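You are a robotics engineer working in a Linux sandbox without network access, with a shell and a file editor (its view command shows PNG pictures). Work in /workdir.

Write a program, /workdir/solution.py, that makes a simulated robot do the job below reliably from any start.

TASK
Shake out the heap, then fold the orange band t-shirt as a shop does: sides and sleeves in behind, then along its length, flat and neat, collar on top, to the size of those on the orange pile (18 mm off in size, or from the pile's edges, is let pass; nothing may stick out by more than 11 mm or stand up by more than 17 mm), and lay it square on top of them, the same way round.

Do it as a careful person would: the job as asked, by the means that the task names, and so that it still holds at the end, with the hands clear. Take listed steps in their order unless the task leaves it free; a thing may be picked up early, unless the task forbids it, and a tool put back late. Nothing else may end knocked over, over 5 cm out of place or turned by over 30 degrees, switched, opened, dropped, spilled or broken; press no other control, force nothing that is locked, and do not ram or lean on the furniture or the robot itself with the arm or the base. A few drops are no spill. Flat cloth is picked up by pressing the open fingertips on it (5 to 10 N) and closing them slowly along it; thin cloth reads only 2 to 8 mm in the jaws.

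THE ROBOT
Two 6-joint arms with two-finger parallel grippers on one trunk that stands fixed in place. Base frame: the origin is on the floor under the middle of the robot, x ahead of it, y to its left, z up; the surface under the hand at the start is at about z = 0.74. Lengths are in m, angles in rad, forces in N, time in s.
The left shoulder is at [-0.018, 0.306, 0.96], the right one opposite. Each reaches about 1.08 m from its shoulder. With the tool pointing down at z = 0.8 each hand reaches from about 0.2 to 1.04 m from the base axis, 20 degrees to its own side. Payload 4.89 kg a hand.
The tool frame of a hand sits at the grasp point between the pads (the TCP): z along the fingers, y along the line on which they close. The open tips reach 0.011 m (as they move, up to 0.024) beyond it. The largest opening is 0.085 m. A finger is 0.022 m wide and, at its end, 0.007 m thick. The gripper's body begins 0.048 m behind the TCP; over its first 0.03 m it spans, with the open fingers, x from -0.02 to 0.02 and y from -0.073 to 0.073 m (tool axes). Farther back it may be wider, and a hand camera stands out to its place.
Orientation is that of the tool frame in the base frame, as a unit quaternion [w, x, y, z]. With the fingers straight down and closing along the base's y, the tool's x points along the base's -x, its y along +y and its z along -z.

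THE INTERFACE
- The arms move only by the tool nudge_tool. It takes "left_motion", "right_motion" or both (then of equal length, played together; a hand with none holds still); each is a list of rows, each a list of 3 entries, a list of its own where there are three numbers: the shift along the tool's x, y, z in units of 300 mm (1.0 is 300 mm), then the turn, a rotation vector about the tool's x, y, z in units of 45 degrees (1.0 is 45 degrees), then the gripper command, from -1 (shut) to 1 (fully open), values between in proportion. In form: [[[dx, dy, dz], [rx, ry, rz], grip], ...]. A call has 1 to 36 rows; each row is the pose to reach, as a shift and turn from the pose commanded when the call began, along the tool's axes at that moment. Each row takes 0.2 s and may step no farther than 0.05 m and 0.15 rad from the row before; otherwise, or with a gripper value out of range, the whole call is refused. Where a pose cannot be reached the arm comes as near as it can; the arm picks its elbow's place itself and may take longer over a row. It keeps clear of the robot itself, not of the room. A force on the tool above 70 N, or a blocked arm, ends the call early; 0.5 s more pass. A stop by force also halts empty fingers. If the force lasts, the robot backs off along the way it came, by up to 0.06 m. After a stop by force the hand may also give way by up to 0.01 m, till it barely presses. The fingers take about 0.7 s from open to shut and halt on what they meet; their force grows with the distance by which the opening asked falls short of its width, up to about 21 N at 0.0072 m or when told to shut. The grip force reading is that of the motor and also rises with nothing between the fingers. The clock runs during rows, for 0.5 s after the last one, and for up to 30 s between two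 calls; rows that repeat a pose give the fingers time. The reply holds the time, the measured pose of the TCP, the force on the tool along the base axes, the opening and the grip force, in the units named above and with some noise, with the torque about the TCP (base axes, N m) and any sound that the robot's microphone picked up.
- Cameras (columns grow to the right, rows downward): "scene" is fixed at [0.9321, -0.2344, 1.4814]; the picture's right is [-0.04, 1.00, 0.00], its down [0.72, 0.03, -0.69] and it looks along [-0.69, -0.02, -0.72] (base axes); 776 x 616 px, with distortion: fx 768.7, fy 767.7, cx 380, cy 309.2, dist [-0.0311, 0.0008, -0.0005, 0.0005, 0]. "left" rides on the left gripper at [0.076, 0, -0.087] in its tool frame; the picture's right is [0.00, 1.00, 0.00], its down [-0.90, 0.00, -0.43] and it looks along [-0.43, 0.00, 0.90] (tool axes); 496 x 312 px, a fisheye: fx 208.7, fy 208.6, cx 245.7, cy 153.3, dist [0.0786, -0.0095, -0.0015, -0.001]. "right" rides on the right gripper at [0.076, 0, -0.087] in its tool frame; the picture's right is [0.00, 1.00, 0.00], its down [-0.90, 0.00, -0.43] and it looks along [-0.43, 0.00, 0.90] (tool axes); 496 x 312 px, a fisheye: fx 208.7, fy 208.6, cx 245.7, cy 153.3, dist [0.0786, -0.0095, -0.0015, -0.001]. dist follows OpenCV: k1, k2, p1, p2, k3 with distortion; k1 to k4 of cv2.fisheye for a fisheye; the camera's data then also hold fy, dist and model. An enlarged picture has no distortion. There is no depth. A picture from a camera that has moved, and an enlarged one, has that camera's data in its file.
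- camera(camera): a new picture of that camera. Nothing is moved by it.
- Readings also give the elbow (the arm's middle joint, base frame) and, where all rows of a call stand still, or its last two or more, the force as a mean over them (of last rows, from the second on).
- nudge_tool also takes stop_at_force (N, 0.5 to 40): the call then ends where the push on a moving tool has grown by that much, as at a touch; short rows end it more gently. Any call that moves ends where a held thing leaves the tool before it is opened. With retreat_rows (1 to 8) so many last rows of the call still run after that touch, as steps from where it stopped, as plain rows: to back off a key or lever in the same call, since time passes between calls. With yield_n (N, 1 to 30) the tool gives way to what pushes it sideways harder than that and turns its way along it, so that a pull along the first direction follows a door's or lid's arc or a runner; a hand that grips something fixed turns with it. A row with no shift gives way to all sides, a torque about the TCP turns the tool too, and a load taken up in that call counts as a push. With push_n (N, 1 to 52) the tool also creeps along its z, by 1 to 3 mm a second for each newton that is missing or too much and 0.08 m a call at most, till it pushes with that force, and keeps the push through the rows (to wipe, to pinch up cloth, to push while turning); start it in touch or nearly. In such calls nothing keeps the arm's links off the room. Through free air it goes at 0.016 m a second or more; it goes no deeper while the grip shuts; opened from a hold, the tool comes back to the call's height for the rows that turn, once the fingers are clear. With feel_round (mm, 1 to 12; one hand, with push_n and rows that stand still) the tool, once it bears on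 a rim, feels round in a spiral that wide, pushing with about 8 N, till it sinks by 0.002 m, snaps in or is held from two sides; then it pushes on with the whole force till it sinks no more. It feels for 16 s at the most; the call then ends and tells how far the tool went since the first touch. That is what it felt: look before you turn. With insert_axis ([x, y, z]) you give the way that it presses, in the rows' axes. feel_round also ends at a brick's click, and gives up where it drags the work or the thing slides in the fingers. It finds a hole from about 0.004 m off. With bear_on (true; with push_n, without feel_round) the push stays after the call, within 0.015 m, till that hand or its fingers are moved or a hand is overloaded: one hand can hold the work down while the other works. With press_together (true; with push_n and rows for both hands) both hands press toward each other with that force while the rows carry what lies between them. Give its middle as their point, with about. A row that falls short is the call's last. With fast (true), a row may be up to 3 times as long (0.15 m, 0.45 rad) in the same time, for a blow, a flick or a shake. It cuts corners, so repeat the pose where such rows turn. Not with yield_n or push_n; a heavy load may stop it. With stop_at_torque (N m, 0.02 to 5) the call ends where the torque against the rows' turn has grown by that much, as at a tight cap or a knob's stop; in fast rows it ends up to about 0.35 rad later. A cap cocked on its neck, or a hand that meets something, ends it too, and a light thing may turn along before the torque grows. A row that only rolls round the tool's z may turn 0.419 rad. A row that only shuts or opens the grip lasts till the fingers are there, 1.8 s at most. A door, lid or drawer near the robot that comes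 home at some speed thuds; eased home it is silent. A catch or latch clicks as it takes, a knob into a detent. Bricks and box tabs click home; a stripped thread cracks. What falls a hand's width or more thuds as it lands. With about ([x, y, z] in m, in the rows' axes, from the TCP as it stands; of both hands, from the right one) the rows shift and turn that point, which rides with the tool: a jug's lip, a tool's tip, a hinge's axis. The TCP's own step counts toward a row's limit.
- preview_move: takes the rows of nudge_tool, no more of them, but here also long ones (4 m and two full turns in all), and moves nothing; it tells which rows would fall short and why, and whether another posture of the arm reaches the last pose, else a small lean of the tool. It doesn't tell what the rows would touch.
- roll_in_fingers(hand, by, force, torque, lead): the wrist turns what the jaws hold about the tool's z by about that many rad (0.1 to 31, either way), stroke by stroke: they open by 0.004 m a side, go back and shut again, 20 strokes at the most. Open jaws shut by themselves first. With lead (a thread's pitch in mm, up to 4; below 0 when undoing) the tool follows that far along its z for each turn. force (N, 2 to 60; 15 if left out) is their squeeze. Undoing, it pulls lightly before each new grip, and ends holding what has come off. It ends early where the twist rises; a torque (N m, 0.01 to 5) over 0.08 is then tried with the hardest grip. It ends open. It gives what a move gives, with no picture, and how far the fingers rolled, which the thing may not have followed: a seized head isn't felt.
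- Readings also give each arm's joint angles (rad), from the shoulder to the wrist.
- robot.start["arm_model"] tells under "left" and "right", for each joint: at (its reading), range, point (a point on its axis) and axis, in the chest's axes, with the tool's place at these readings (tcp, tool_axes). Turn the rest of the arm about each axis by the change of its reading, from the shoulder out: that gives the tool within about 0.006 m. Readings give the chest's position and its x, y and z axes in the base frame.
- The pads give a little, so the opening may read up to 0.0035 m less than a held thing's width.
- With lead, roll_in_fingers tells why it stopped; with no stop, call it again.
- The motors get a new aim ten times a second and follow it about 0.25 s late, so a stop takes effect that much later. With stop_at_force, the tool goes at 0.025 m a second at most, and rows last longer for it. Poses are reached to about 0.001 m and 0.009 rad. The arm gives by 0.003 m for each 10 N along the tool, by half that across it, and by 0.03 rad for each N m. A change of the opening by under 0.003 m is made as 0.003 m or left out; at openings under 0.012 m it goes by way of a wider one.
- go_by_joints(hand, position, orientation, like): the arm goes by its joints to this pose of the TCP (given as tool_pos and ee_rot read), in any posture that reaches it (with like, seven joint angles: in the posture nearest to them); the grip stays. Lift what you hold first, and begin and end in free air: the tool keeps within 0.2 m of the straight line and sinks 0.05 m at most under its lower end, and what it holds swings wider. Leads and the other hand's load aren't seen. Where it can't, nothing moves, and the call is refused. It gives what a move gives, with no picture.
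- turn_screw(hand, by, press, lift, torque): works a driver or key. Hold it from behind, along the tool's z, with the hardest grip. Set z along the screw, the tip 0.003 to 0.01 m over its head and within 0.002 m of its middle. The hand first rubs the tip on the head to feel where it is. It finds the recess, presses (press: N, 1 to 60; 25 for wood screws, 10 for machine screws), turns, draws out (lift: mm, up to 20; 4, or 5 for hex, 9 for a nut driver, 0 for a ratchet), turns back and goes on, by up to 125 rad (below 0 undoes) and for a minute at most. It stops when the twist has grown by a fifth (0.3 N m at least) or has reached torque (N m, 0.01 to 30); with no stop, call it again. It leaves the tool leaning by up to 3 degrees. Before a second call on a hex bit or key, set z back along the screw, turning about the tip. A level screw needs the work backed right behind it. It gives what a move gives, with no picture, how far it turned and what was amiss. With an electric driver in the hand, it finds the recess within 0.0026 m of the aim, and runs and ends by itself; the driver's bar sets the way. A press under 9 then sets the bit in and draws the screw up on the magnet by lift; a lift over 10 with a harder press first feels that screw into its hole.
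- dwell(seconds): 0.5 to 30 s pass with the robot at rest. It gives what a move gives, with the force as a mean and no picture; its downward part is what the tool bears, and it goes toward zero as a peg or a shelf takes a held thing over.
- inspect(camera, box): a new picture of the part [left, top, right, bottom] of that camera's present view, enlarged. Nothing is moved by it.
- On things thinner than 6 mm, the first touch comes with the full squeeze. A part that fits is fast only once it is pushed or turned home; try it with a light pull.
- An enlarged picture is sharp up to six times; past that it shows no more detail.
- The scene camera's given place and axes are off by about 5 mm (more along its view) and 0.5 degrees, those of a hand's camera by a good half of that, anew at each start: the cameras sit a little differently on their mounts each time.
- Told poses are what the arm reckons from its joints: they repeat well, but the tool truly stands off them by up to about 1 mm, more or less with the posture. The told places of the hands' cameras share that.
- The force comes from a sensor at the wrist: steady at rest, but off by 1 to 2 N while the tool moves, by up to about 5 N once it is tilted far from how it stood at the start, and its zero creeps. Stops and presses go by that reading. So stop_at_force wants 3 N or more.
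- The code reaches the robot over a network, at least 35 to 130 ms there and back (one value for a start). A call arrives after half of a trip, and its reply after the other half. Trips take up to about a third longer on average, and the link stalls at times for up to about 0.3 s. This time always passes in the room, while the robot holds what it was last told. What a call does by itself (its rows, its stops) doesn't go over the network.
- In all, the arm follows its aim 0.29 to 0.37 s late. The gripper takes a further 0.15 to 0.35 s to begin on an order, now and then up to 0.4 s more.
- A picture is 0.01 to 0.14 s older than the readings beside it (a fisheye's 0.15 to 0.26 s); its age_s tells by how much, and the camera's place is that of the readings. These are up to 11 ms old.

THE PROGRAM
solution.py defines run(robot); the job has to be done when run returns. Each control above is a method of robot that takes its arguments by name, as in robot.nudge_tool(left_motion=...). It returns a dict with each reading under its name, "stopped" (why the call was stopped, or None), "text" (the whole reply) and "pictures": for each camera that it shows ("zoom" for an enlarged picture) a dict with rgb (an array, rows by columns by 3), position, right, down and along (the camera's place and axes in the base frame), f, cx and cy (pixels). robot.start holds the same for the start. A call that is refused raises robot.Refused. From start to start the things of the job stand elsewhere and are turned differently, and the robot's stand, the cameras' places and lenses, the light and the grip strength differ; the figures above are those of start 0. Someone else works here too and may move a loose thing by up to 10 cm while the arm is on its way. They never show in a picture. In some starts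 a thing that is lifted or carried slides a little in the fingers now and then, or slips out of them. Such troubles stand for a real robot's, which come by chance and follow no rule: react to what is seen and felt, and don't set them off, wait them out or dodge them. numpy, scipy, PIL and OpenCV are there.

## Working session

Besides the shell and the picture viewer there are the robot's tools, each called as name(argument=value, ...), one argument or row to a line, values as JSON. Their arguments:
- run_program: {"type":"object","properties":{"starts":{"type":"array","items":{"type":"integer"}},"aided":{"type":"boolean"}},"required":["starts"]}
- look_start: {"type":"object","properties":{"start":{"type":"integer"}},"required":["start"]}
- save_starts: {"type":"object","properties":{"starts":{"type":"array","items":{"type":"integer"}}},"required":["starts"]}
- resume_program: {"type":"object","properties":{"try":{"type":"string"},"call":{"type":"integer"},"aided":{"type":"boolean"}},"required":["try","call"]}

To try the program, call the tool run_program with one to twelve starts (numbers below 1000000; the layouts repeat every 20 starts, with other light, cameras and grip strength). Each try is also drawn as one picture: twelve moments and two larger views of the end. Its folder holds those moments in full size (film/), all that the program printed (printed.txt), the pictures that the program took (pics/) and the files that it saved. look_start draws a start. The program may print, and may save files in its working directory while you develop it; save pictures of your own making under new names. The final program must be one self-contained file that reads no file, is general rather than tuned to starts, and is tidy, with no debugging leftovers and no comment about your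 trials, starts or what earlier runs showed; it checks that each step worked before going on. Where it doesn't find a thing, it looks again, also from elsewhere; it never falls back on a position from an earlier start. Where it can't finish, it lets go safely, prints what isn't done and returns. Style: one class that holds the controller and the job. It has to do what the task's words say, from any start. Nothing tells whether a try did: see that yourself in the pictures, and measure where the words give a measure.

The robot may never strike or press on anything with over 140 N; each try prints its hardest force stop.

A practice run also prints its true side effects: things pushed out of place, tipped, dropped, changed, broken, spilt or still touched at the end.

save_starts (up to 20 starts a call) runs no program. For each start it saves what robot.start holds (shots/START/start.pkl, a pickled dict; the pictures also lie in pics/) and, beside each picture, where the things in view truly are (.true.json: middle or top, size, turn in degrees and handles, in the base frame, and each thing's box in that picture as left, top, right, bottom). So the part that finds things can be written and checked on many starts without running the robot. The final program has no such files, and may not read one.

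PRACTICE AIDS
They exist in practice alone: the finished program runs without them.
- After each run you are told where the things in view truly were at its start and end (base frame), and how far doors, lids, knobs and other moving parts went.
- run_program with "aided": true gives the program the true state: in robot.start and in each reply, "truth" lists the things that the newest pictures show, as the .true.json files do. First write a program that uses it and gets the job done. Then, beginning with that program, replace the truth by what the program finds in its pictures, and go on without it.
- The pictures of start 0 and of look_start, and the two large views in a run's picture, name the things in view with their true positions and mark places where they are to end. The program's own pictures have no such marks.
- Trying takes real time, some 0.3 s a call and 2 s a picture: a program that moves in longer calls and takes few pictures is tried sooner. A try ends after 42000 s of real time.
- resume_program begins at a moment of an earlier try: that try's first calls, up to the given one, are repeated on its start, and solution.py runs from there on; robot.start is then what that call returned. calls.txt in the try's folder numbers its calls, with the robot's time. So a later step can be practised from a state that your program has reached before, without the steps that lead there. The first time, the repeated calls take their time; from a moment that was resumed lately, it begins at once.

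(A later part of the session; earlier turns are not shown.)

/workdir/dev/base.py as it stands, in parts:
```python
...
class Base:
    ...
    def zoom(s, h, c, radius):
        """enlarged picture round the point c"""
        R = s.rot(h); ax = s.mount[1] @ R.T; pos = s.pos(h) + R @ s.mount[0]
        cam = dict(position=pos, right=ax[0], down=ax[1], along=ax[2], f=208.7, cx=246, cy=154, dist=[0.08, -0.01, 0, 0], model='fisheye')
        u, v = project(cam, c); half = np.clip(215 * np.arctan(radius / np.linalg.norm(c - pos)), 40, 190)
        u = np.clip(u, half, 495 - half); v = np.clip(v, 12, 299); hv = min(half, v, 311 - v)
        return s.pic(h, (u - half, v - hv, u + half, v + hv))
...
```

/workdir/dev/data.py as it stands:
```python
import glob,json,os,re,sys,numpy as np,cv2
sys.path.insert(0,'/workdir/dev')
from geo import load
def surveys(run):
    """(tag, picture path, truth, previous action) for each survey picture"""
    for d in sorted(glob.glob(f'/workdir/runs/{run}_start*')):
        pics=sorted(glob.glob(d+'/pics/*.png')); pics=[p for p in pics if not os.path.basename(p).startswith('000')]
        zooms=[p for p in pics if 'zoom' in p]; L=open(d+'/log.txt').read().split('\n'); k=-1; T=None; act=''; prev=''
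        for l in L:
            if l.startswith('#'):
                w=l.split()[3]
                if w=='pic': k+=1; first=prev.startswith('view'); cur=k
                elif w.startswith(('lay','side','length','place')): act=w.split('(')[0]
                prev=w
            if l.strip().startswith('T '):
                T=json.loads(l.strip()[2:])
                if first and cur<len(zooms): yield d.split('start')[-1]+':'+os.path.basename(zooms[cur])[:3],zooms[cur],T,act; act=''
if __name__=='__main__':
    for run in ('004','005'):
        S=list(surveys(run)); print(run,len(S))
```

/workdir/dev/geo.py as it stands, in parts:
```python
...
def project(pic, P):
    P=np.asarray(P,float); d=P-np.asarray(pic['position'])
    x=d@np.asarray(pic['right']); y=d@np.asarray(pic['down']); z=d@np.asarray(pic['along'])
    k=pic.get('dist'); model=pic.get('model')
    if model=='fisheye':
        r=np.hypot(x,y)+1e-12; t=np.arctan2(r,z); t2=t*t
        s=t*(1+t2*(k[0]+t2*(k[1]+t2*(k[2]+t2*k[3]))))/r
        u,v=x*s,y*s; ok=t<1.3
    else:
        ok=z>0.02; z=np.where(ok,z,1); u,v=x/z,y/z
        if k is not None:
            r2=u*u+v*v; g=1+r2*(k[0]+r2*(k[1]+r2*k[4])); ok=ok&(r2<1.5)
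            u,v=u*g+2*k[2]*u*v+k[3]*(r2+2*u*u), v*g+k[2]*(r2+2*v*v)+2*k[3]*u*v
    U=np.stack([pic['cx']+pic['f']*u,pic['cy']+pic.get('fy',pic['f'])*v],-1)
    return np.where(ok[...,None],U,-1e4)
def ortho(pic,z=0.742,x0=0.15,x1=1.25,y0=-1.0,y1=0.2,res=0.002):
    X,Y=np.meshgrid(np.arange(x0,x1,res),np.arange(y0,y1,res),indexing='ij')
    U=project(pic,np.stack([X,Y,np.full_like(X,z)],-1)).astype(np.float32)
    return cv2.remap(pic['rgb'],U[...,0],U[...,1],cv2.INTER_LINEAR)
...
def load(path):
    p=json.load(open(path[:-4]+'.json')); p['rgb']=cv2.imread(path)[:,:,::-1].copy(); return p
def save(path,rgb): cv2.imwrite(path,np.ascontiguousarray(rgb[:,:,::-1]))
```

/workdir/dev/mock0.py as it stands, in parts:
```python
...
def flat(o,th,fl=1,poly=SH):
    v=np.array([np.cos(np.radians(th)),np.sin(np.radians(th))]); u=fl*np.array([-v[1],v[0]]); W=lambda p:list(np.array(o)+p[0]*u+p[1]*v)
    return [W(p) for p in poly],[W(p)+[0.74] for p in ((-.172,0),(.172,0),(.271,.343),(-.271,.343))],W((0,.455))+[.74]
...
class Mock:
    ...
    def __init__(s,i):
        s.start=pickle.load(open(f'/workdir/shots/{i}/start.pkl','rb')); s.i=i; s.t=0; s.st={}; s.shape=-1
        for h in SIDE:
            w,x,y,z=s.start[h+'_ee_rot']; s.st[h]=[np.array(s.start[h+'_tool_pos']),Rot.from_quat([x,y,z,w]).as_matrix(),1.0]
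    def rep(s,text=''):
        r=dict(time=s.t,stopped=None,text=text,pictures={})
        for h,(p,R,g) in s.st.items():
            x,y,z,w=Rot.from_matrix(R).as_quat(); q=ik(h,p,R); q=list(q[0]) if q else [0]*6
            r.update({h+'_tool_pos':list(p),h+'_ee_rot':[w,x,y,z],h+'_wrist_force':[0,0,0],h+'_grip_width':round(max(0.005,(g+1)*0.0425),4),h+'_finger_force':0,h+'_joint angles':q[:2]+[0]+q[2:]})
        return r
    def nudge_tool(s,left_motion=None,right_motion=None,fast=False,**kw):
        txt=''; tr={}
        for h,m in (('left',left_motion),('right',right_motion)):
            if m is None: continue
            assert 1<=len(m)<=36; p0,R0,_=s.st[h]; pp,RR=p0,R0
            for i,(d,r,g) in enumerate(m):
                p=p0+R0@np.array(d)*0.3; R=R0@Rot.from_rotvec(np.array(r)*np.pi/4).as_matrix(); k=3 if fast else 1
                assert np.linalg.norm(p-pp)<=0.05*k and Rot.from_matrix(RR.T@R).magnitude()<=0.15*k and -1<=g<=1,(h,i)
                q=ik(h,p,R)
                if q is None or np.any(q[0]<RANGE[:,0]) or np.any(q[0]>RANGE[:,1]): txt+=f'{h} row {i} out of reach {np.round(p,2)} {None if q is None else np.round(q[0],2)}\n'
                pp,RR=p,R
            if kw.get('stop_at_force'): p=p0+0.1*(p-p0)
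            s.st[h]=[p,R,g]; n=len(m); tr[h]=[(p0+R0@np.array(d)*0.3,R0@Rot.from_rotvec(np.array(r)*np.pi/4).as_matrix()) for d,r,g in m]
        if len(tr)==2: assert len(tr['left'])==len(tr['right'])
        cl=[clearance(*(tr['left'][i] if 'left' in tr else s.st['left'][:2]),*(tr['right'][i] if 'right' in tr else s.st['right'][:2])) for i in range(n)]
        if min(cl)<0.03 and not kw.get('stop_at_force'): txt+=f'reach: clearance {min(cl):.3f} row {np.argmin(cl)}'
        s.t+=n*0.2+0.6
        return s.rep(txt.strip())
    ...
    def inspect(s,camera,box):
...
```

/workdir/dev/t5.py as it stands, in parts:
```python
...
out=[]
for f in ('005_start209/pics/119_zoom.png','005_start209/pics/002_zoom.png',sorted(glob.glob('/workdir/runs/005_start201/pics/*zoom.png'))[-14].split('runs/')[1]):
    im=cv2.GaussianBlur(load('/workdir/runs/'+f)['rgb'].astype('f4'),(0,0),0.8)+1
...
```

View /workdir/dev/o.png

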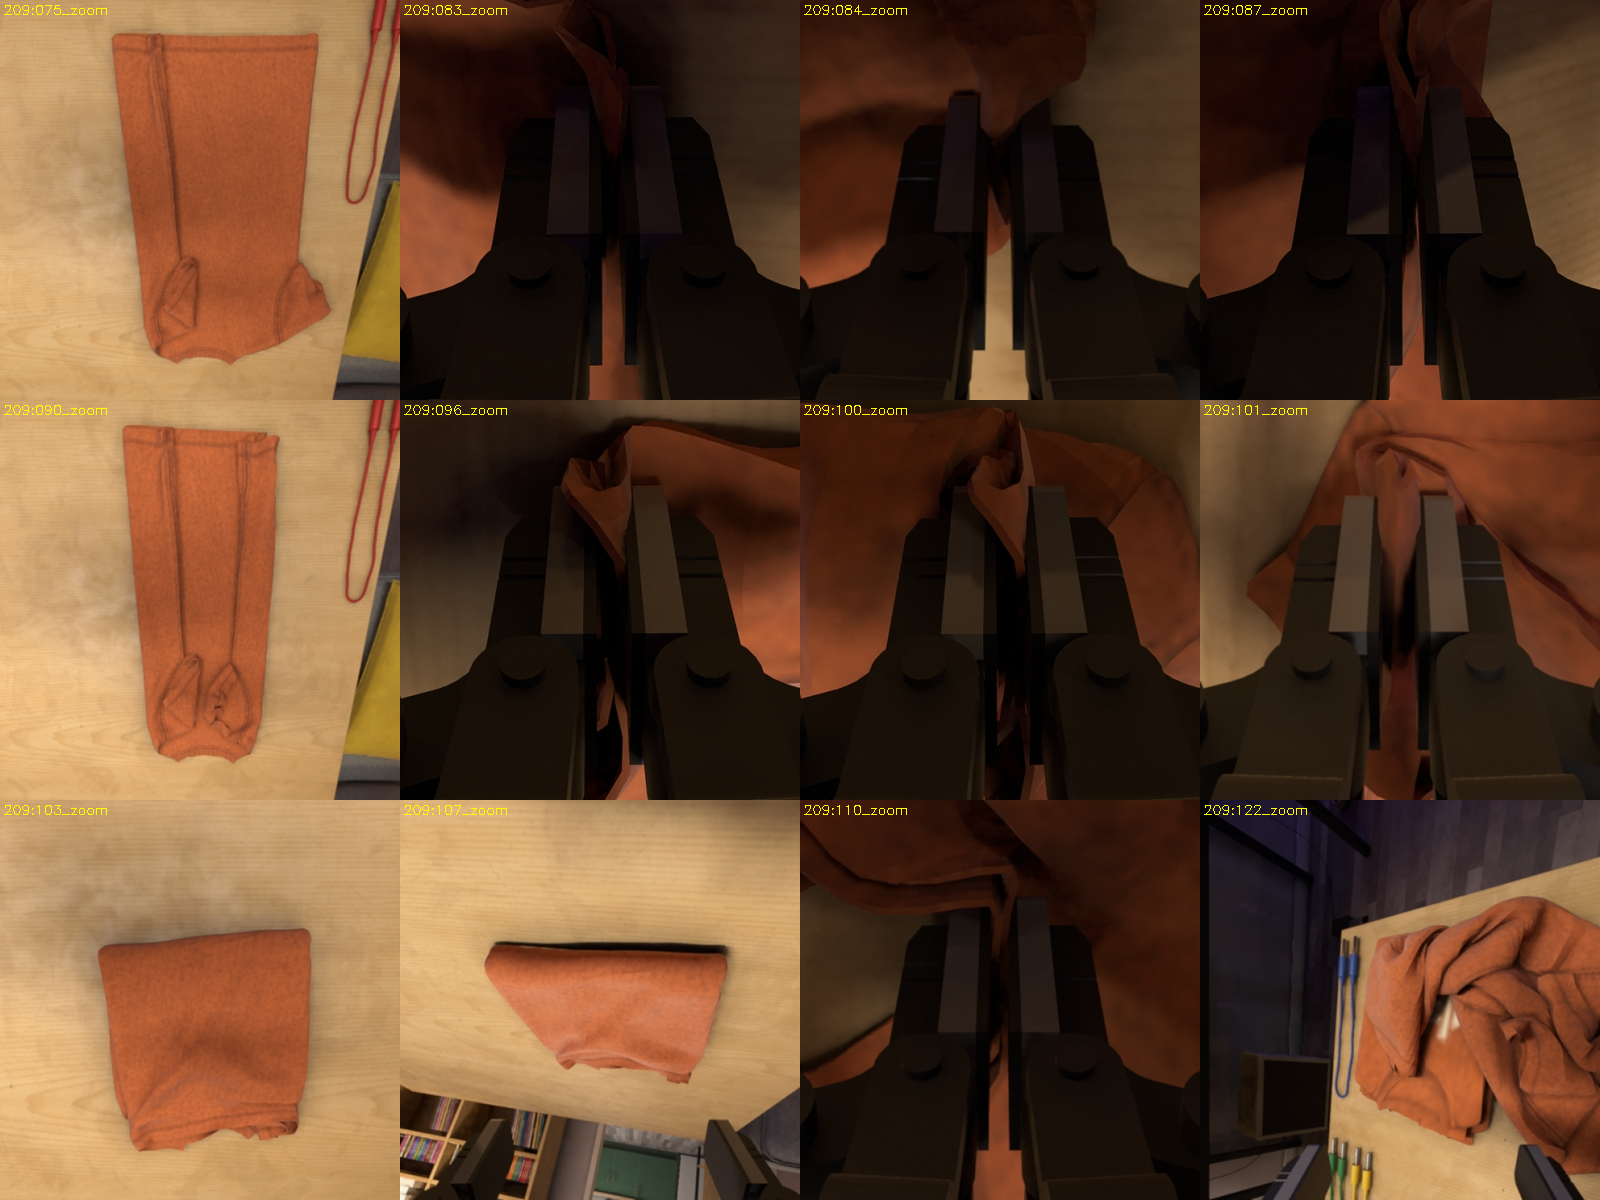

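```bash
cd /workdir; for s in 201 205 207 209 210 211; do head -1 runs/005_start$s/log.txt | cut -c1-110; grep -B1 -E "== (F|R|Lf|L) " runs/005_start$s/log.txt | grep " T " | sed 's/.*top_z"://' | tr '\n' ' '; echo; done; python3 - <<'E'
import sys,glob,re,numpy as np,cv2; sys.path.insert(0,'dev')
from geo import *; from data import surveys
out=[]
for tag,p,T,act in surveys('005'):
    if act=='side':
        pics=sorted(glob.glob(p[:p.rfind('/')]+'/*zoom.png')); i=pics.index(p); N=np.array(T['neck'])
        best=None
        for q in pics[i:i+5]:
            c=load(q); u=project(c,N+[-0.1,0,0])
            if np.all(np.abs(u-248)<130) and abs(c['position'][2]-load(p)['position'][2])<0.002 and (best is None or c['f']>best['f']): best=c
        if best is None: best=load(p)
        im=ortho(best,0.748,N[0]-0.25,N[0]+0.03,N[1]-0.14,N[1]+0.14,0.0008)[:350,:350].copy(); im=np.clip(im*(170/np.percentile(im[...,0],50)),0,255).astype(np.uint8); cv2.putText(im,tag+' %.3f'%T['top_z'],(3,14),0,0.5,(255,255,0)); out.append(im)
out+=[out[0]*0]*(-len(out)%4); save('dev/o.png',np.vstack([np.hstack(out[i:i+4]) for i in range(0,len(out),4)]))
E
```

```text
cfg {'bite': 0.034, 'anchor': 1, 'lean': 4, 'extra': -0.006, 'end_lean': 0, 'wipe': True, 'tbite': 0.04, 'tthi
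 0.765}  0.764}  0.763}  0.786} 
cfg {'bite': 0.034, 'anchor': 0, 'lean': 4, 'extra': -0.006, 'end_lean': 0, 'wipe': True, 'tbite': 0.055, 'tth
 0.763}  0.774}  0.778}  0.789} 
cfg {'bite': 0.034, 'anchor': 1, 'lean': 7, 'extra': -0.006, 'end_lean': 30, 'wipe': False, 'tbite': 0.04, 'tt
 0.78}  0.78} 
cfg {'bite': 0.034, 'anchor': 1, 'lean': 4, 'extra': -0.006, 'end_lean': 30, 'wipe': True, 'tbite': 0.055, 'tt
 0.766}  0.778}  0.778}  0.777} 
cfg {'bite': 0.025, 'anchor': 1, 'lean': 7, 'extra': -0.006, 'end_lean': 30, 'wipe': True, 'tbite': 0.055, 'tt
 0.774}  0.785}  0.78}  0.78} 
cfg {'bite': 0.034, 'anchor': 0, 'lean': 7, 'extra': -0.006, 'end_lean': 30, 'wipe': False, 'tbite': 0.055, 't
 0.773}  0.773}  0.781}  0.781} 
```

View /workdir/dev/o.png

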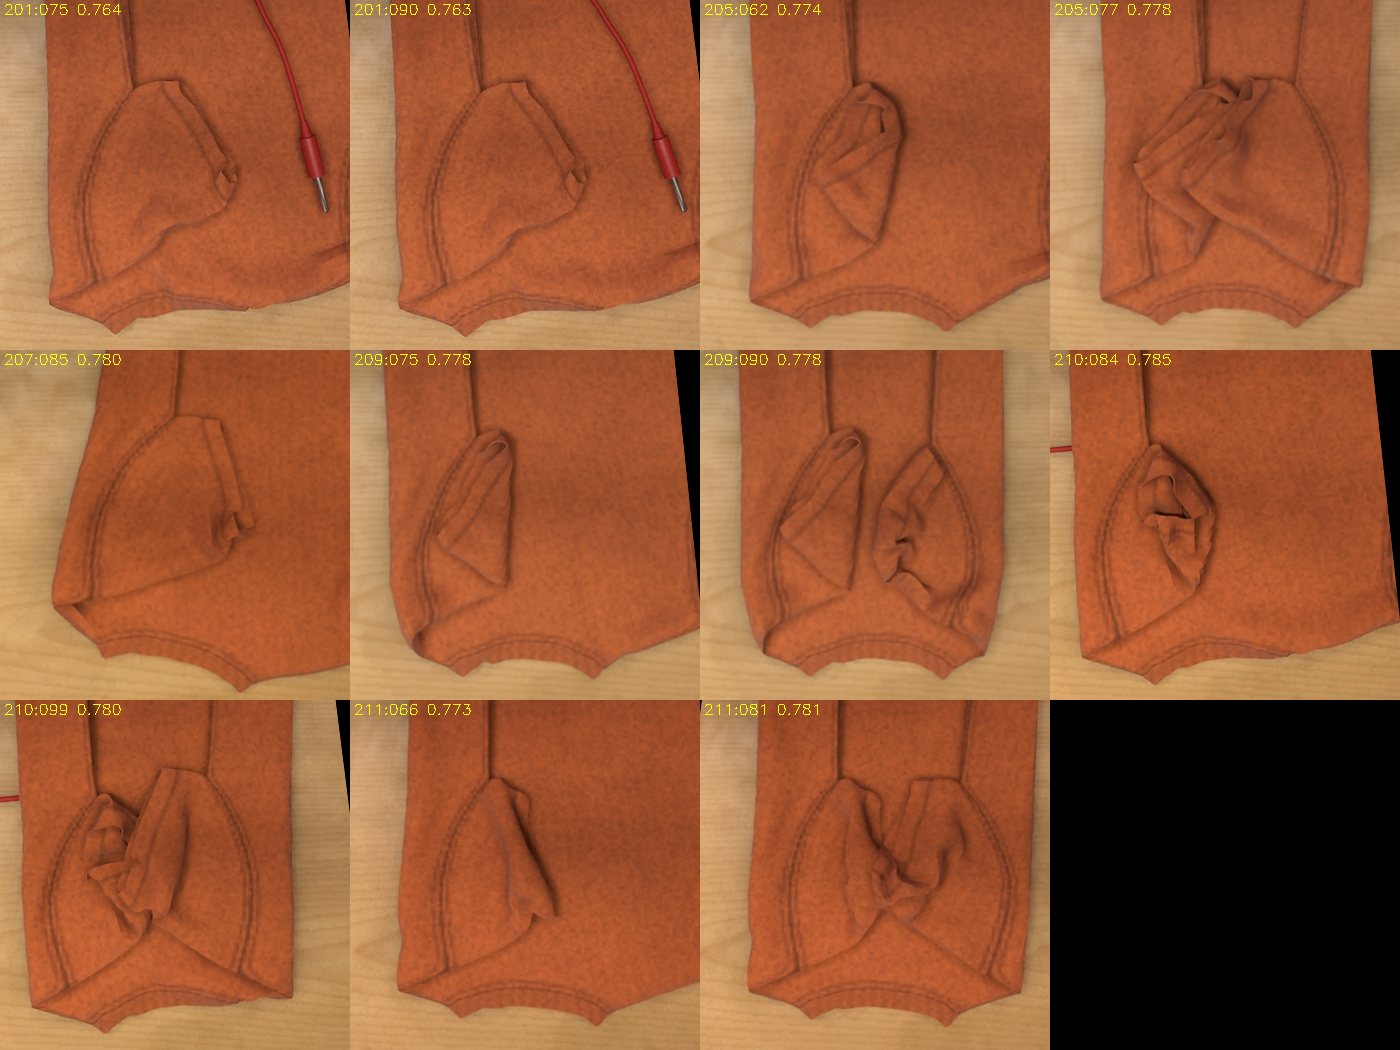

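```bash
cd /workdir; cat dev/t4.py dev/t5.py; cat runs/005_start209/pics/090_zoom.json | tr -d ' \n' | cut -c1-600; echo; for s in 201 205 209 210 211; do grep -E " (down|close)\(" runs/005_start$s/log.txt | tail -8 | cut -d' ' -f4- | cut -c1-150; done | tail -22
```

```text
from data import *
from geo import ortho,save
from scipy.spatial.transform import Rotation as Rot
rows=[]
for d in sorted(glob.glob('/workdir/runs/00[45]_start*')):
    p=load(sorted(glob.glob(d+'/pics/*zoom.png'))[0]); im=cv2.GaussianBlur(ortho(p,0.745).astype('f4'),(0,0),0.6)+1
    def box(x0,x1,y0,y1): return im[int((x0-.15)*500):int((x1-.15)*500),int((y0+1)*500):int((y1+1)*500)].reshape(-1,3)
    ch=lambda a:np.stack([np.log(a[:,1]/a[:,0]),np.log(a[:,2]/a[:,0])],1)
    w=box(0.68,0.85,-0.6,-0.1); wm=np.median(ch(w),0); s=box(0.47,0.54,-0.37,-0.31); 
    a=box(0.3,0.36,0.02,0.07); a=a[a[:,0]>20]; red=np.percentile(ch(a)-wm,8,0) if len(a) else [0,0]
    pl=box(0.33,0.55,-0.75,-0.58); c=ch(pl)-wm; pr=c[np.argsort(-pl[:,2])[:300]]
    allw=np.vstack([box(0.27,0.85,-0.2,-0.02),w,box(0.27,0.38,-0.45,-0.2)]); allw=allw[allw[:,0]>20]
    print(d[-3:],np.median(w,0).round(),wm.round(2),'wood1%',np.percentile(ch(allw)-wm,0.5,0).round(2),'shirt',np.median(ch(s)-wm,0).round(2),np.percentile(ch(s)-wm,90,0).round(2),'pile',np.median(c,0).round(2),'print',np.median(pr,0).round(2),'red',np.round(red,2))
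from data import *
from geo import ortho,save
out=[]
for f in ('005_start209/pics/119_zoom.png','005_start209/pics/002_zoom.png',sorted(glob.glob('/workdir/runs/005_start201/pics/*zoom.png'))[-14].split('runs/')[1]):
    im=cv2.GaussianBlur(load('/workdir/runs/'+f)['rgb'].astype('f4'),(0,0),0.8)+1
    g=np.log(im[...,1]/im[...,0]); b=np.log(im[...,2]/im[...,0]); w=(g>-0.4)&(g<-0.15)&(im[...,0]>150); g-=np.median(g[w]); b-=np.median(b[w])
    out.append(np.hstack([im.astype('u1')[...,::-1],cv2.applyColorMap(np.clip((g+1)/1.25*255,0,255).astype('u1'),cv2.COLORMAP_TURBO),cv2.applyColorMap(np.clip((b+1)/1.5*255,0,255).astype('u1'),cv2.COLORMAP_TURBO)]))
cv2.imwrite('o.png',np.vstack(out))
{"position":[0.5625,-0.2001,1.3358],"right":[0.0019,1.0,0.0015],"down":[0.9017,-0.0023,0.4323],"along":[0.4323,0.0005,-0.9017],"f":410.3,"cx":249.8,"cy":461.2,"age_s":0.19}

down(8)  l [0.371,-0.049,0.764] F[0.9,-0.1,0.3] w0.0505 | r [0.722,0.032,0.766] F[-0.5,0.0,1.0] w0.05
close(7)  l [0.371,-0.069,0.766] F[0.3,1.6,5.0] w0.0027 | r [0.724,0.011,0.768] F[-0.5,2.0,5.2] w0.004
down(7)  l [0.357,-0.115,0.769] F[0.3,-0.1,1.1] w0.0553 | r [0.349,-0.287,0.769] F[0.4,-0.5,0.1] w0.0555
close(7)  l [0.381,-0.114,0.77] F[1.2,0.2,4.9] w0.004 | r [0.371,-0.287,0.769] F[-0.7,0.7,0.5] w0.0053
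down(9)  l [0.451,0.2,1.001] F[0.0,0.2,0.5] w0.0853 | r [0.799,-0.185,0.769] F[0.4,0.2,0.8] w0.0705
close(7)  l [0.45,0.2,1.001] F[0.2,0.4,0.2] w0.0853 | r [0.77,-0.186,0.768] F[0.2,0.4,3.0] w0.0027
down(9)  l [0.383,-0.373,0.766] F[0.1,0.3,-0.2] w0.0416 | r [0.731,-0.403,0.767] F[0.2,0.2,-0.1] w0.0408
close(7)  l [0.384,-0.357,0.766] F[-0.2,-1.0,3.8] w0.0029 | r [0.732,-0.387,0.767] F[0.1,-1.9,5.7] w0.0039
down(8)  l [0.37,-0.033,0.767] F[0.5,-0.9,0.8] w0.0408 | r [0.699,0.074,0.767] F[0.1,0.3,0.2] w0.0411
close(7)  l [0.371,-0.05,0.766] F[1.0,-0.2,4.5] w0.0029 | r [0.701,0.058,0.766] F[0.2,0.4,3.0] w0.0023
down(7)  l [0.341,-0.112,0.792] F[-0.3,-0.8,0.7] w0.0455 | r [0.348,-0.301,0.796] F[0.3,-0.5,-0.1] w0.046
close(7)  l [0.341,-0.112,0.768] F[-0.2,-0.7,1.3] w0.0348 | r [0.348,-0.3,0.795] F[0.1,0.0,0.0] w0.0351
down(9)  l [0.449,0.201,0.999] F[0.4,-0.5,0.2] w0.0848 | r [0.785,-0.184,0.765] F[-0.1,0.9,0.4] w0.0712
close(7)  l [0.449,0.201,0.999] F[0.1,-0.3,0.2] w0.0848 | r [0.754,-0.186,0.768] F[-0.5,0.8,1.4] w0.0044
down(9)  l [0.372,-0.362,0.766] F[-0.2,-0.8,0.2] w0.05 | r [0.734,-0.424,0.765] F[-0.1,-0.1,-0.7] w0.05
close(7)  l [0.372,-0.362,0.766] F[0.0,-1.3,2.8] w0.002 | r [0.735,-0.424,0.767] F[-0.6,0.4,6.2] w0.0056
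down(8)  l [0.384,-0.023,0.764] F[0.4,-0.7,0.2] w0.05 | r [0.719,0.055,0.766] F[-0.5,-0.5,-1.0] w0.05
close(7)  l [0.384,-0.024,0.766] F[1.0,-0.9,4.8] w0.0032 | r [0.719,0.055,0.766] F[-0.4,-1.3,2.3] w0.0024
down(7)  l [0.35,-0.09,0.771] F[-0.7,-1.5,-0.7] w0.0553 | r [0.342,-0.28,0.776] F[0.7,0.1,-0.1] w0.0547
close(7)  l [0.35,-0.09,0.768] F[-0.5,-1.8,-0.6] w0.0411 | r [0.342,-0.28,0.776] F[0.7,-0.1,0.0] w0.0417
down(9)  l [0.45,0.2,0.999] F[0.4,-0.3,-0.4] w0.0852 | r [0.794,-0.197,0.769] F[-0.5,-1.9,-0.4] w0.0712
close(7)  l [0.45,0.2,0.999] F[0.5,-0.3,-0.6] w0.0852 | r [0.796,-0.198,0.767] F[-0.7,-1.3,-0.5] w0.0027
```

```bash
cd /workdir; python3 - <<'E'
import json,glob,pickle,numpy as np,sys,cv2
sys.path.insert(0,'dev'); from geo import *
for i in range(20):
    T={}
    for f in glob.glob(f'shots/{i}/pics/*true.json'):
        for t in json.load(open(f))['things']:
            if 'folded' in t['name']: T[t['centre'][2]>0.76]=t
    if len(T)==2:
        a=np.radians(T[1]['yaw']+90); d=np.subtract(T[0]['centre'],T[1]['centre'])[:2]
        print(i,T[1]['centre'][:2],T[1]['yaw']+90,'lower along %.3f left %.3f'%(d@[np.cos(a),np.sin(a)],d@[-np.sin(a),np.cos(a)]),T[0]['yaw']-T[1]['yaw'],T[1]['size'])
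out=[]
for s in (200,203,206,208):
    p=load(sorted(glob.glob(f'runs/005_start{s}/pics/*zoom.png'))[0])
    for f in glob.glob(f'shots/{s%20}/pics/*true.json'):
        for t in json.load(open(f))['things']:
            if 'folded' in t['name'] and t['centre'][2]>0.76: c=t['centre']; a=np.radians(t['yaw']+90)
    im=ortho(p,0.775,c[0]-0.18,c[0]+0.18,c[1]-0.18,c[1]+0.18,0.0008)[:450,:450].copy()
    Q=[np.array([np.cos(a)*x-np.sin(a)*y,np.sin(a)*x+np.cos(a)*y]) for x,y in((.122,.1075),(.122,-.1075),(-.122,-.1075),(-.122,.1075))]
    cv2.polylines(im,[np.array([[(q[1]+.18)/.0008,(q[0]+.18)/.0008] for q in Q],np.int32)],True,(0,255,0)); out.append(im)
save('dev/o.png',np.hstack(out))
E
```

```text
0 [0.42, -0.708] 0.0 lower along 0.009 left 0.003 -3.0 [0.215, 0.244, 0.021]
1 [0.45, -0.665] 7.0 lower along 0.013 left 0.008 -3.0 [0.215, 0.244, 0.021]
2 [0.438, -0.624] 0.0 lower along 0.009 left 0.003 -3.0 [0.215, 0.244, 0.021]
3 [0.45, -0.651] 17.0 lower along 0.013 left 0.010 -2.0 [0.215, 0.244, 0.021]
4 [0.48, -0.649] 11.0 lower along 0.013 left 0.010 -2.0 [0.215, 0.244, 0.021]
5 [0.482, -0.614] -12.0 lower along 0.010 left -0.001 -2.0 [0.215, 0.244, 0.021]
6 [0.476, -0.624] -20.0 lower along 0.009 left 0.005 -2.0 [0.215, 0.244, 0.021]
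7 [0.44, -0.639] 4.0 lower along 0.012 left 0.007 -2.0 [0.215, 0.244, 0.021]
8 [0.446, -0.633] -16.0 lower along 0.010 left 0.002 -2.0 [0.215, 0.244, 0.021]
9 [0.429, -0.683] -6.0 lower along 0.009 left -0.001 -2.0 [0.215, 0.244, 0.021]
10 [0.463, -0.645] -5.0 lower along 0.010 left -0.000 -3.0 [0.215, 0.244, 0.021]
11 [0.449, -0.678] 0.0 lower along 0.009 left 0.003 -3.0 [0.215, 0.244, 0.021]
12 [0.434, -0.639] -14.0 lower along 0.009 left 0.000 -3.0 [0.215, 0.244, 0.021]
13 [0.487, -0.629] 22.0 lower along 0.012 left 0.007 -3.0 [0.215, 0.244, 0.021]
14 [0.459, -0.664] -7.0 lower along 0.010 left -0.002 -2.0 [0.215, 0.244, 0.021]
15 [0.488, -0.634] 15.0 lower along 0.013 left 0.010 -2.0 [0.215, 0.244, 0.021]
16 [0.456, -0.632] -5.0 lower along 0.009 left -0.001 -3.0 [0.215, 0.244, 0.021]
17 [0.439, -0.64] -16.0 lower along 0.010 left 0.003 -3.0 [0.215, 0.244, 0.021]
18 [0.498, -0.625] 19.0 lower along 0.013 left 0.009 -3.0 [0.215, 0.244, 0.021]
19 [0.48, -0.634] 19.0 lower along 0.013 left 0.009 -3.0 [0.215, 0.244, 0.021]
```

View /workdir/dev/o.png

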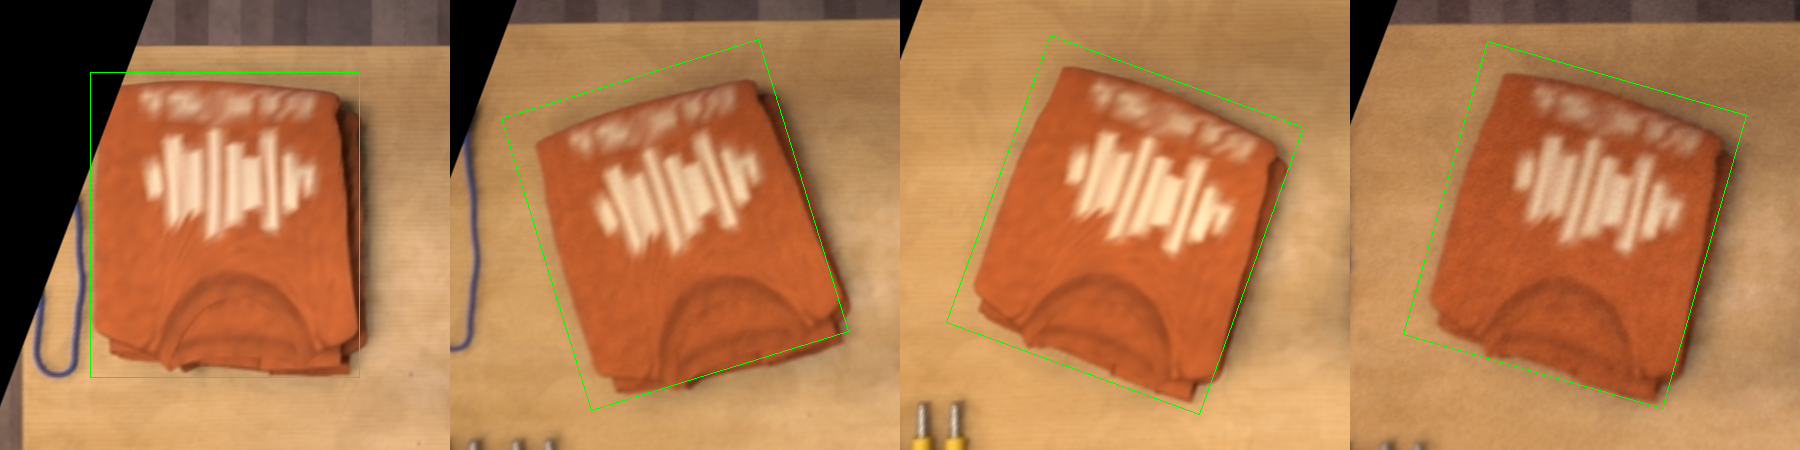

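```bash
cd /workdir; cat > dev/main.py <<'E'
"""Shakes out a heaped t-shirt, folds it as a shop does and lays it on the pile of folded ones.

Lengths are in m and angles in degrees. Heights count from the table top. On the shirt, v runs from
the middle of the hem to the collar and u across, to the left of v.
"""
import time
from collections import namedtuple

import cv2
import numpy as np
from scipy.spatial import cKDTree
from scipy.spatial.transform import Rotation

# The robot
SIGN = {"left": 1, "right": -1}
EASY_YAW = {"left": -55.0, "right": 15.0}
WIDE_OPEN = 0.085
CAMERA_PLACE = np.array([0.076, 0.0, -0.087])
CAMERA_AXES = np.array([[0.0, 1.0, 0.0], [-0.903, 0.0, -0.43], [-0.43, 0.0, 0.903]])
QUICK, BRISK, STEADY, GENTLE = 0.12, 0.09, 0.06, 0.03  # travel in one row
TIME_ALLOWED = 30000

# The table, and the map that pictures are redrawn to
TABLE = 0.74
PILE_TOP = 0.041
MAP_CORNER = np.array([0.2, -1.0])
MAP_CELL = 0.002
MAP_SIZE = (600, 500)
VIEWPOINTS = ((0.66, -0.26), (0.52, -0.15), (0.8, -0.5), (0.5, -0.5))

# The shirt
HEM_CORNER = np.array([0.172, 0.0])
SLEEVE_TIP = np.array([0.271, 0.343])
HALF_SHIRT = np.array([HEM_CORNER, (0.175, 0.275), (0.212, 0.256), SLEEVE_TIP,
                       (0.15, 0.425), (0.056, 0.47), (0.03, 0.455)])
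SHIRT = np.vstack([HALF_SHIRT, HALF_SHIRT[::-1] * (-1, 1)])
LOWER_BODY = np.array([(0.174, 0.23), HEM_CORNER, HEM_CORNER * (-1, 1), (-0.174, 0.23)])

Pose = namedtuple("Pose", "place axes gap")
Frame = namedtuple("Frame", "origin heading")
Patch = namedtuple("Patch", "points rim printed")
Grab = namedtuple("Grab", "edge outward yaw lean", defaults=((0.0, 0.0),))


class Setback(Exception):
    """A step went wrong in such a way that the shirt has to be shaken out anew."""


class Missed(Setback):
    """A pinch came up empty; the shirt still lies as it did."""


# ---------------------------------------------------------------- geometry

def length(vector):
    return np.linalg.norm(vector, axis=-1)


def unit(vector):
    return np.asarray(vector, float) / (length(vector) + 1e-12)


def direction(heading):
    return np.array([np.cos(np.radians(heading)), np.sin(np.radians(heading))])


def heading_of(vector):
    return np.degrees(np.arctan2(vector[1], vector[0]))


def nearest_angle(angle, to, period=360):
    return (angle - to + period / 2) % period - period / 2 + to


def frame_axes(frame):
    return np.array([direction(frame.heading + 90), direction(frame.heading)])


def to_world(frame, points):
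    return frame.origin + np.asarray(points) @ frame_axes(frame)


def to_local(frame, points):
    return (points - frame.origin) @ frame_axes(frame).T


def along_line(corners, step=0.008):
    return np.vstack([np.linspace(a, b, max(1, int(length(b - a) / step)), endpoint=False)
                      for a, b in zip(corners, corners[1:])])


def outline(width=np.inf, sides=(1, -1)):
    """Points round the flat shirt, with the given sides folded in to this width."""
    points = along_line(np.vstack([SHIRT, SHIRT[:1]]))
    points[:, 0] = np.clip(points[:, 0], -width / 2 if -1 in sides else -1, width / 2 if 1 in sides else 1)
    return points


def fit(model, rim, frame, scales=(0.02, 0.012, 0.008, 0.005, 0.005), rounds=4):
    """Slides and turns the model's points onto the rim. Gives their frame and how far each is off."""
    tree = cKDTree(rim)
    for scale in np.repeat(scales, rounds):
        points = to_world(frame, model)
        off, nearest = tree.query(points)
        weights = 1 / (1 + (off / scale) ** 2)
        middle = np.average(points, 0, weights)
        arm, pull = points - middle, rim[nearest] - points
        turn = weights @ (arm[:, 0] * pull[:, 1] - arm[:, 1] * pull[:, 0]) / (weights @ length(arm) ** 2)
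        swing = turn * np.array([-1, 1]) * (frame.origin - middle)[::-1]
        frame = Frame(frame.origin + swing + np.average(pull, 0, weights), frame.heading + np.degrees(turn))
    return frame, tree.query(to_world(frame, model))[0]


def fit_box(rim, heading):
    """The frame in the middle of a folded shirt, turned to its straight sides, and its width and length."""
    frame = Frame(rim.mean(0), heading)
    for _ in range(4):
        local = to_local(frame, rim)
        low, high = np.percentile(local, (4, 96), axis=0)
        local -= (low + high) / 2
        sides = local[np.abs(local[:, 1]) < 0.36 * (high - low)[1]]
        slope = np.mean([np.polyfit(*sides[sides[:, 0] * side > 0].T[::-1], 1)[0] for side in (1, -1)])
        frame = Frame(to_world(frame, (low + high) / 2), frame.heading + np.degrees(np.arctan(slope)))
    return frame, high - low


# ---------------------------------------------------------------- hand poses

def within_reach(hand, place, axes):
    wrist = place - 0.242 * axes[:, 2] - (0.06, 0.42 * SIGN[hand], 0.96)
    swing = heading_of(wrist) + SIGN[hand] * np.degrees(np.arcsin(min(1, 0.134 / length(wrist[:2]))))
    end = wrist - 0.1 * unit(np.cross(axes[:, 2], [*direction(swing + 90), 0]))
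    return np.hypot(end[:2] @ direction(swing), end[2]) < 0.812


def tip_offset(axes, gap):
    """From the TCP to the point between the fingertips, taken at the level of their lowest corner."""
    beyond = 0.024 - 0.057 + np.sqrt(0.057 ** 2 - (gap / 2 - 0.005) ** 2)
    return beyond * axes[:, 2] - (0, 0, (gap / 2 + 0.007) * abs(axes[2, 1]) + 0.011 * abs(axes[2, 0]))


def hand_pose(hand, spot, height, yaw, lean=(0, 0), gap=0.0):
    """Fingertips over the spot, pointing down and by `lean` aside, and outward as far as reach needs."""
    upright = Rotation.from_euler("z", yaw, degrees=True).as_matrix() * (-1, 1, -1)
    outward = unit(np.subtract(spot, (0.06, 0.42 * SIGN[hand])))
    for more in range(0, 62, 2):
        x, y = np.radians(lean + more * outward)
        axes = Rotation.from_rotvec((y, -x, 0)).as_matrix() @ upright
        place = np.array([*spot, TABLE + height]) - tip_offset(axes, gap)
        if within_reach(hand, place, axes):
            break
    return Pose(place, axes, gap)


def turn_between(start, end):
    return Rotation.from_matrix(start.axes.T @ end.axes).as_rotvec()


def blend(start, end, part):
    turn = Rotation.from_rotvec(part * turn_between(start, end)).as_matrix()
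    return Pose(start.place + part * (end.place - start.place), start.axes @ turn,
                start.gap + part * (end.gap - start.gap))


def row(start, pose):
    return [((pose.place - start.place) @ start.axes / 0.3).tolist(),
            (turn_between(start, pose) / (np.pi / 4)).tolist(),
            float(np.clip(2 * pose.gap / WIDE_OPEN - 1, -1, 1))]


def yaw_for(outward, near):
    """The yaw at which the jaws close along `outward`."""
    return nearest_angle(heading_of(outward) - 90, near, 180)


# ---------------------------------------------------------------- pictures

def top_view(picture, height):
    """The picture redrawn as a map of the level plane at this height."""
    lens = np.array([[picture["f"], 0, picture["cx"]], [0, picture["f"], picture["cy"]], [0, 0, 1]])
    axes = np.array([picture["right"], picture["down"], picture["along"]])
    corner = np.array([*MAP_CORNER, TABLE + height]) - picture["position"]
    plane = np.column_stack([(0, MAP_CELL, 0), (MAP_CELL, 0, 0), corner])
    return cv2.warpPerspective(picture["rgb"], lens @ axes @ plane, MAP_SIZE,
                               flags=cv2.INTER_LINEAR | cv2.WARP_INVERSE_MAP)


def disk(radius):
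    return cv2.getStructuringElement(cv2.MORPH_ELLIPSE, (2 * round(radius / MAP_CELL) + 1,) * 2)


def filled(points):
    """Map mask of the convex hull of these places."""
    cells = np.round((points - MAP_CORNER) / MAP_CELL).astype(np.int32)[:, ::-1].copy()
    return cv2.fillConvexPoly(np.zeros(MAP_SIZE[::-1], np.uint8), cv2.convexHull(cells), 1)


def places(mask):
    return MAP_CORNER + MAP_CELL * np.argwhere(mask)


def area(patch):
    return len(patch.points) * MAP_CELL ** 2


def cloth_patches(image, hidden=None):
    """The orange patches on the table, the largest first. Colours are judged against the wood's."""
    red, green, blue = cv2.split(cv2.GaussianBlur(image.astype(np.float32), (0, 0), 0.7) + 1)
    green, blue = np.log(green / red), np.log(blue / red)
    wood = (red > 70) & (green > -0.48) & (green < -0.1) & (blue < -0.25)
    if wood.sum() < 500:
        return []
    green, blue = green - np.median(green[wood]), blue - np.median(blue[wood])
    wood = (red > 0.3 * np.median(red[wood])) & (np.abs(green) < 0.12) & (np.abs(blue) < 0.25)
    orange = (red > 25) & (green < -0.21) & (green > -0.8) & (blue < -0.12)
    bright = (orange & (red > 0.4 * np.median(red[wood]))) | wood
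    _, labels, stats, _ = cv2.connectedComponentsWithStats(
        cv2.morphologyEx(bright.astype(np.uint8), cv2.MORPH_OPEN, disk(0.006)))
    table = filled(places((labels == 1 + np.argmax(stats[1:, cv2.CC_STAT_AREA])) & wood)) > 0
    orange &= table
    if hidden is not None:
        orange &= hidden == 0
    pale = (blue > 0.17) & (green > -0.05) & (red > 0.5 * np.median(red[wood])) & table
    near = cv2.dilate(cv2.morphologyEx(orange.astype(np.uint8), cv2.MORPH_OPEN, disk(0.006)), disk(0.012))
    mask = cv2.morphologyEx(((orange | pale) & (near > 0)).astype(np.uint8), cv2.MORPH_CLOSE, disk(0.006))
    patches = []
    for contour in cv2.findContours(cv2.morphologyEx(mask, cv2.MORPH_OPEN, disk(0.004)),
                                    cv2.RETR_EXTERNAL, cv2.CHAIN_APPROX_NONE)[0]:
        if cv2.contourArea(contour) * MAP_CELL ** 2 > 0.01:
            inside = cv2.drawContours(np.zeros_like(mask), [contour], 0, 1, cv2.FILLED) > 0
            patches.append(Patch(places(inside), MAP_CORNER + MAP_CELL * contour[:, 0, ::-1], places(inside & pale)))
    return sorted(patches, key=area, reverse=True)


def corners_of(patch, radius=0.035):
    """The tips of a patch as (place, outward direction), the sharpest first."""
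    rim, tree = patch.rim[::2], cKDTree(patch.points[::3])
    around = tree.query_ball_point(rim, radius)
    share = np.array([len(near) for near in around]) * 3 * MAP_CELL ** 2 / (np.pi * radius ** 2)
    tips = []
    for i in np.argsort(share):
        if (share[i] < 0.4 or not tips) and all(length(rim[i] - place) > 0.05 for place, _ in tips):
            tips.append((rim[i], unit(rim[i] - tree.data[around[i]].mean(0))))
    return tips


def find_hem(patch):
    """The shirt's frame if its hem and lower sides lie open, else None."""
    model, best, frame = along_line(LOWER_BODY), 0.7, None
    for heading in range(0, 360, 15):
        local = to_local(Frame(np.zeros(2), heading), patch.points[::10])
        hem = np.percentile(local[:, 1], 1)
        start = np.array([np.median(local[local[:, 1] < hem + 0.2, 0]), hem]) @ frame_axes(Frame(0, heading))
        found, off = fit(model, patch.rim, Frame(start, heading), rounds=2)
        share = np.mean(off < 0.01)
        if share > best and to_local(found, patch.rim)[:, 1].min() > -0.025:
            best, frame = share, found
    return frame and fit(model, patch.rim, frame)[0]


def edge_at(patch, frame, outward, across):
    """Where the patch ends toward `outward` ((u, v), along an axis) at this place on the other axis."""
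    local = to_local(frame, patch.rim)
    off = np.abs(local @ np.abs(outward[::-1]) - across)
    strip = local[off < off.min() + 0.008]
    return to_world(frame, np.max(strip @ outward) * np.array(outward) + across * np.abs(outward[::-1]))


def sleeve_tip(patch, frame, side):
    local = to_local(frame, patch.rim) * (side, 1)
    reach = np.where(local[:, 1] > 0.22, local[:, 0] + 0.2 * local[:, 1], -1)
    return patch.rim[reach > reach.max() - 0.002].mean(0)


def side_flaws(patch, frame, side):
    """How far the hem corner and the sleeve of this side are from lying spread out."""
    local = to_local(frame, patch.rim) * (side, 1)
    model = outline()
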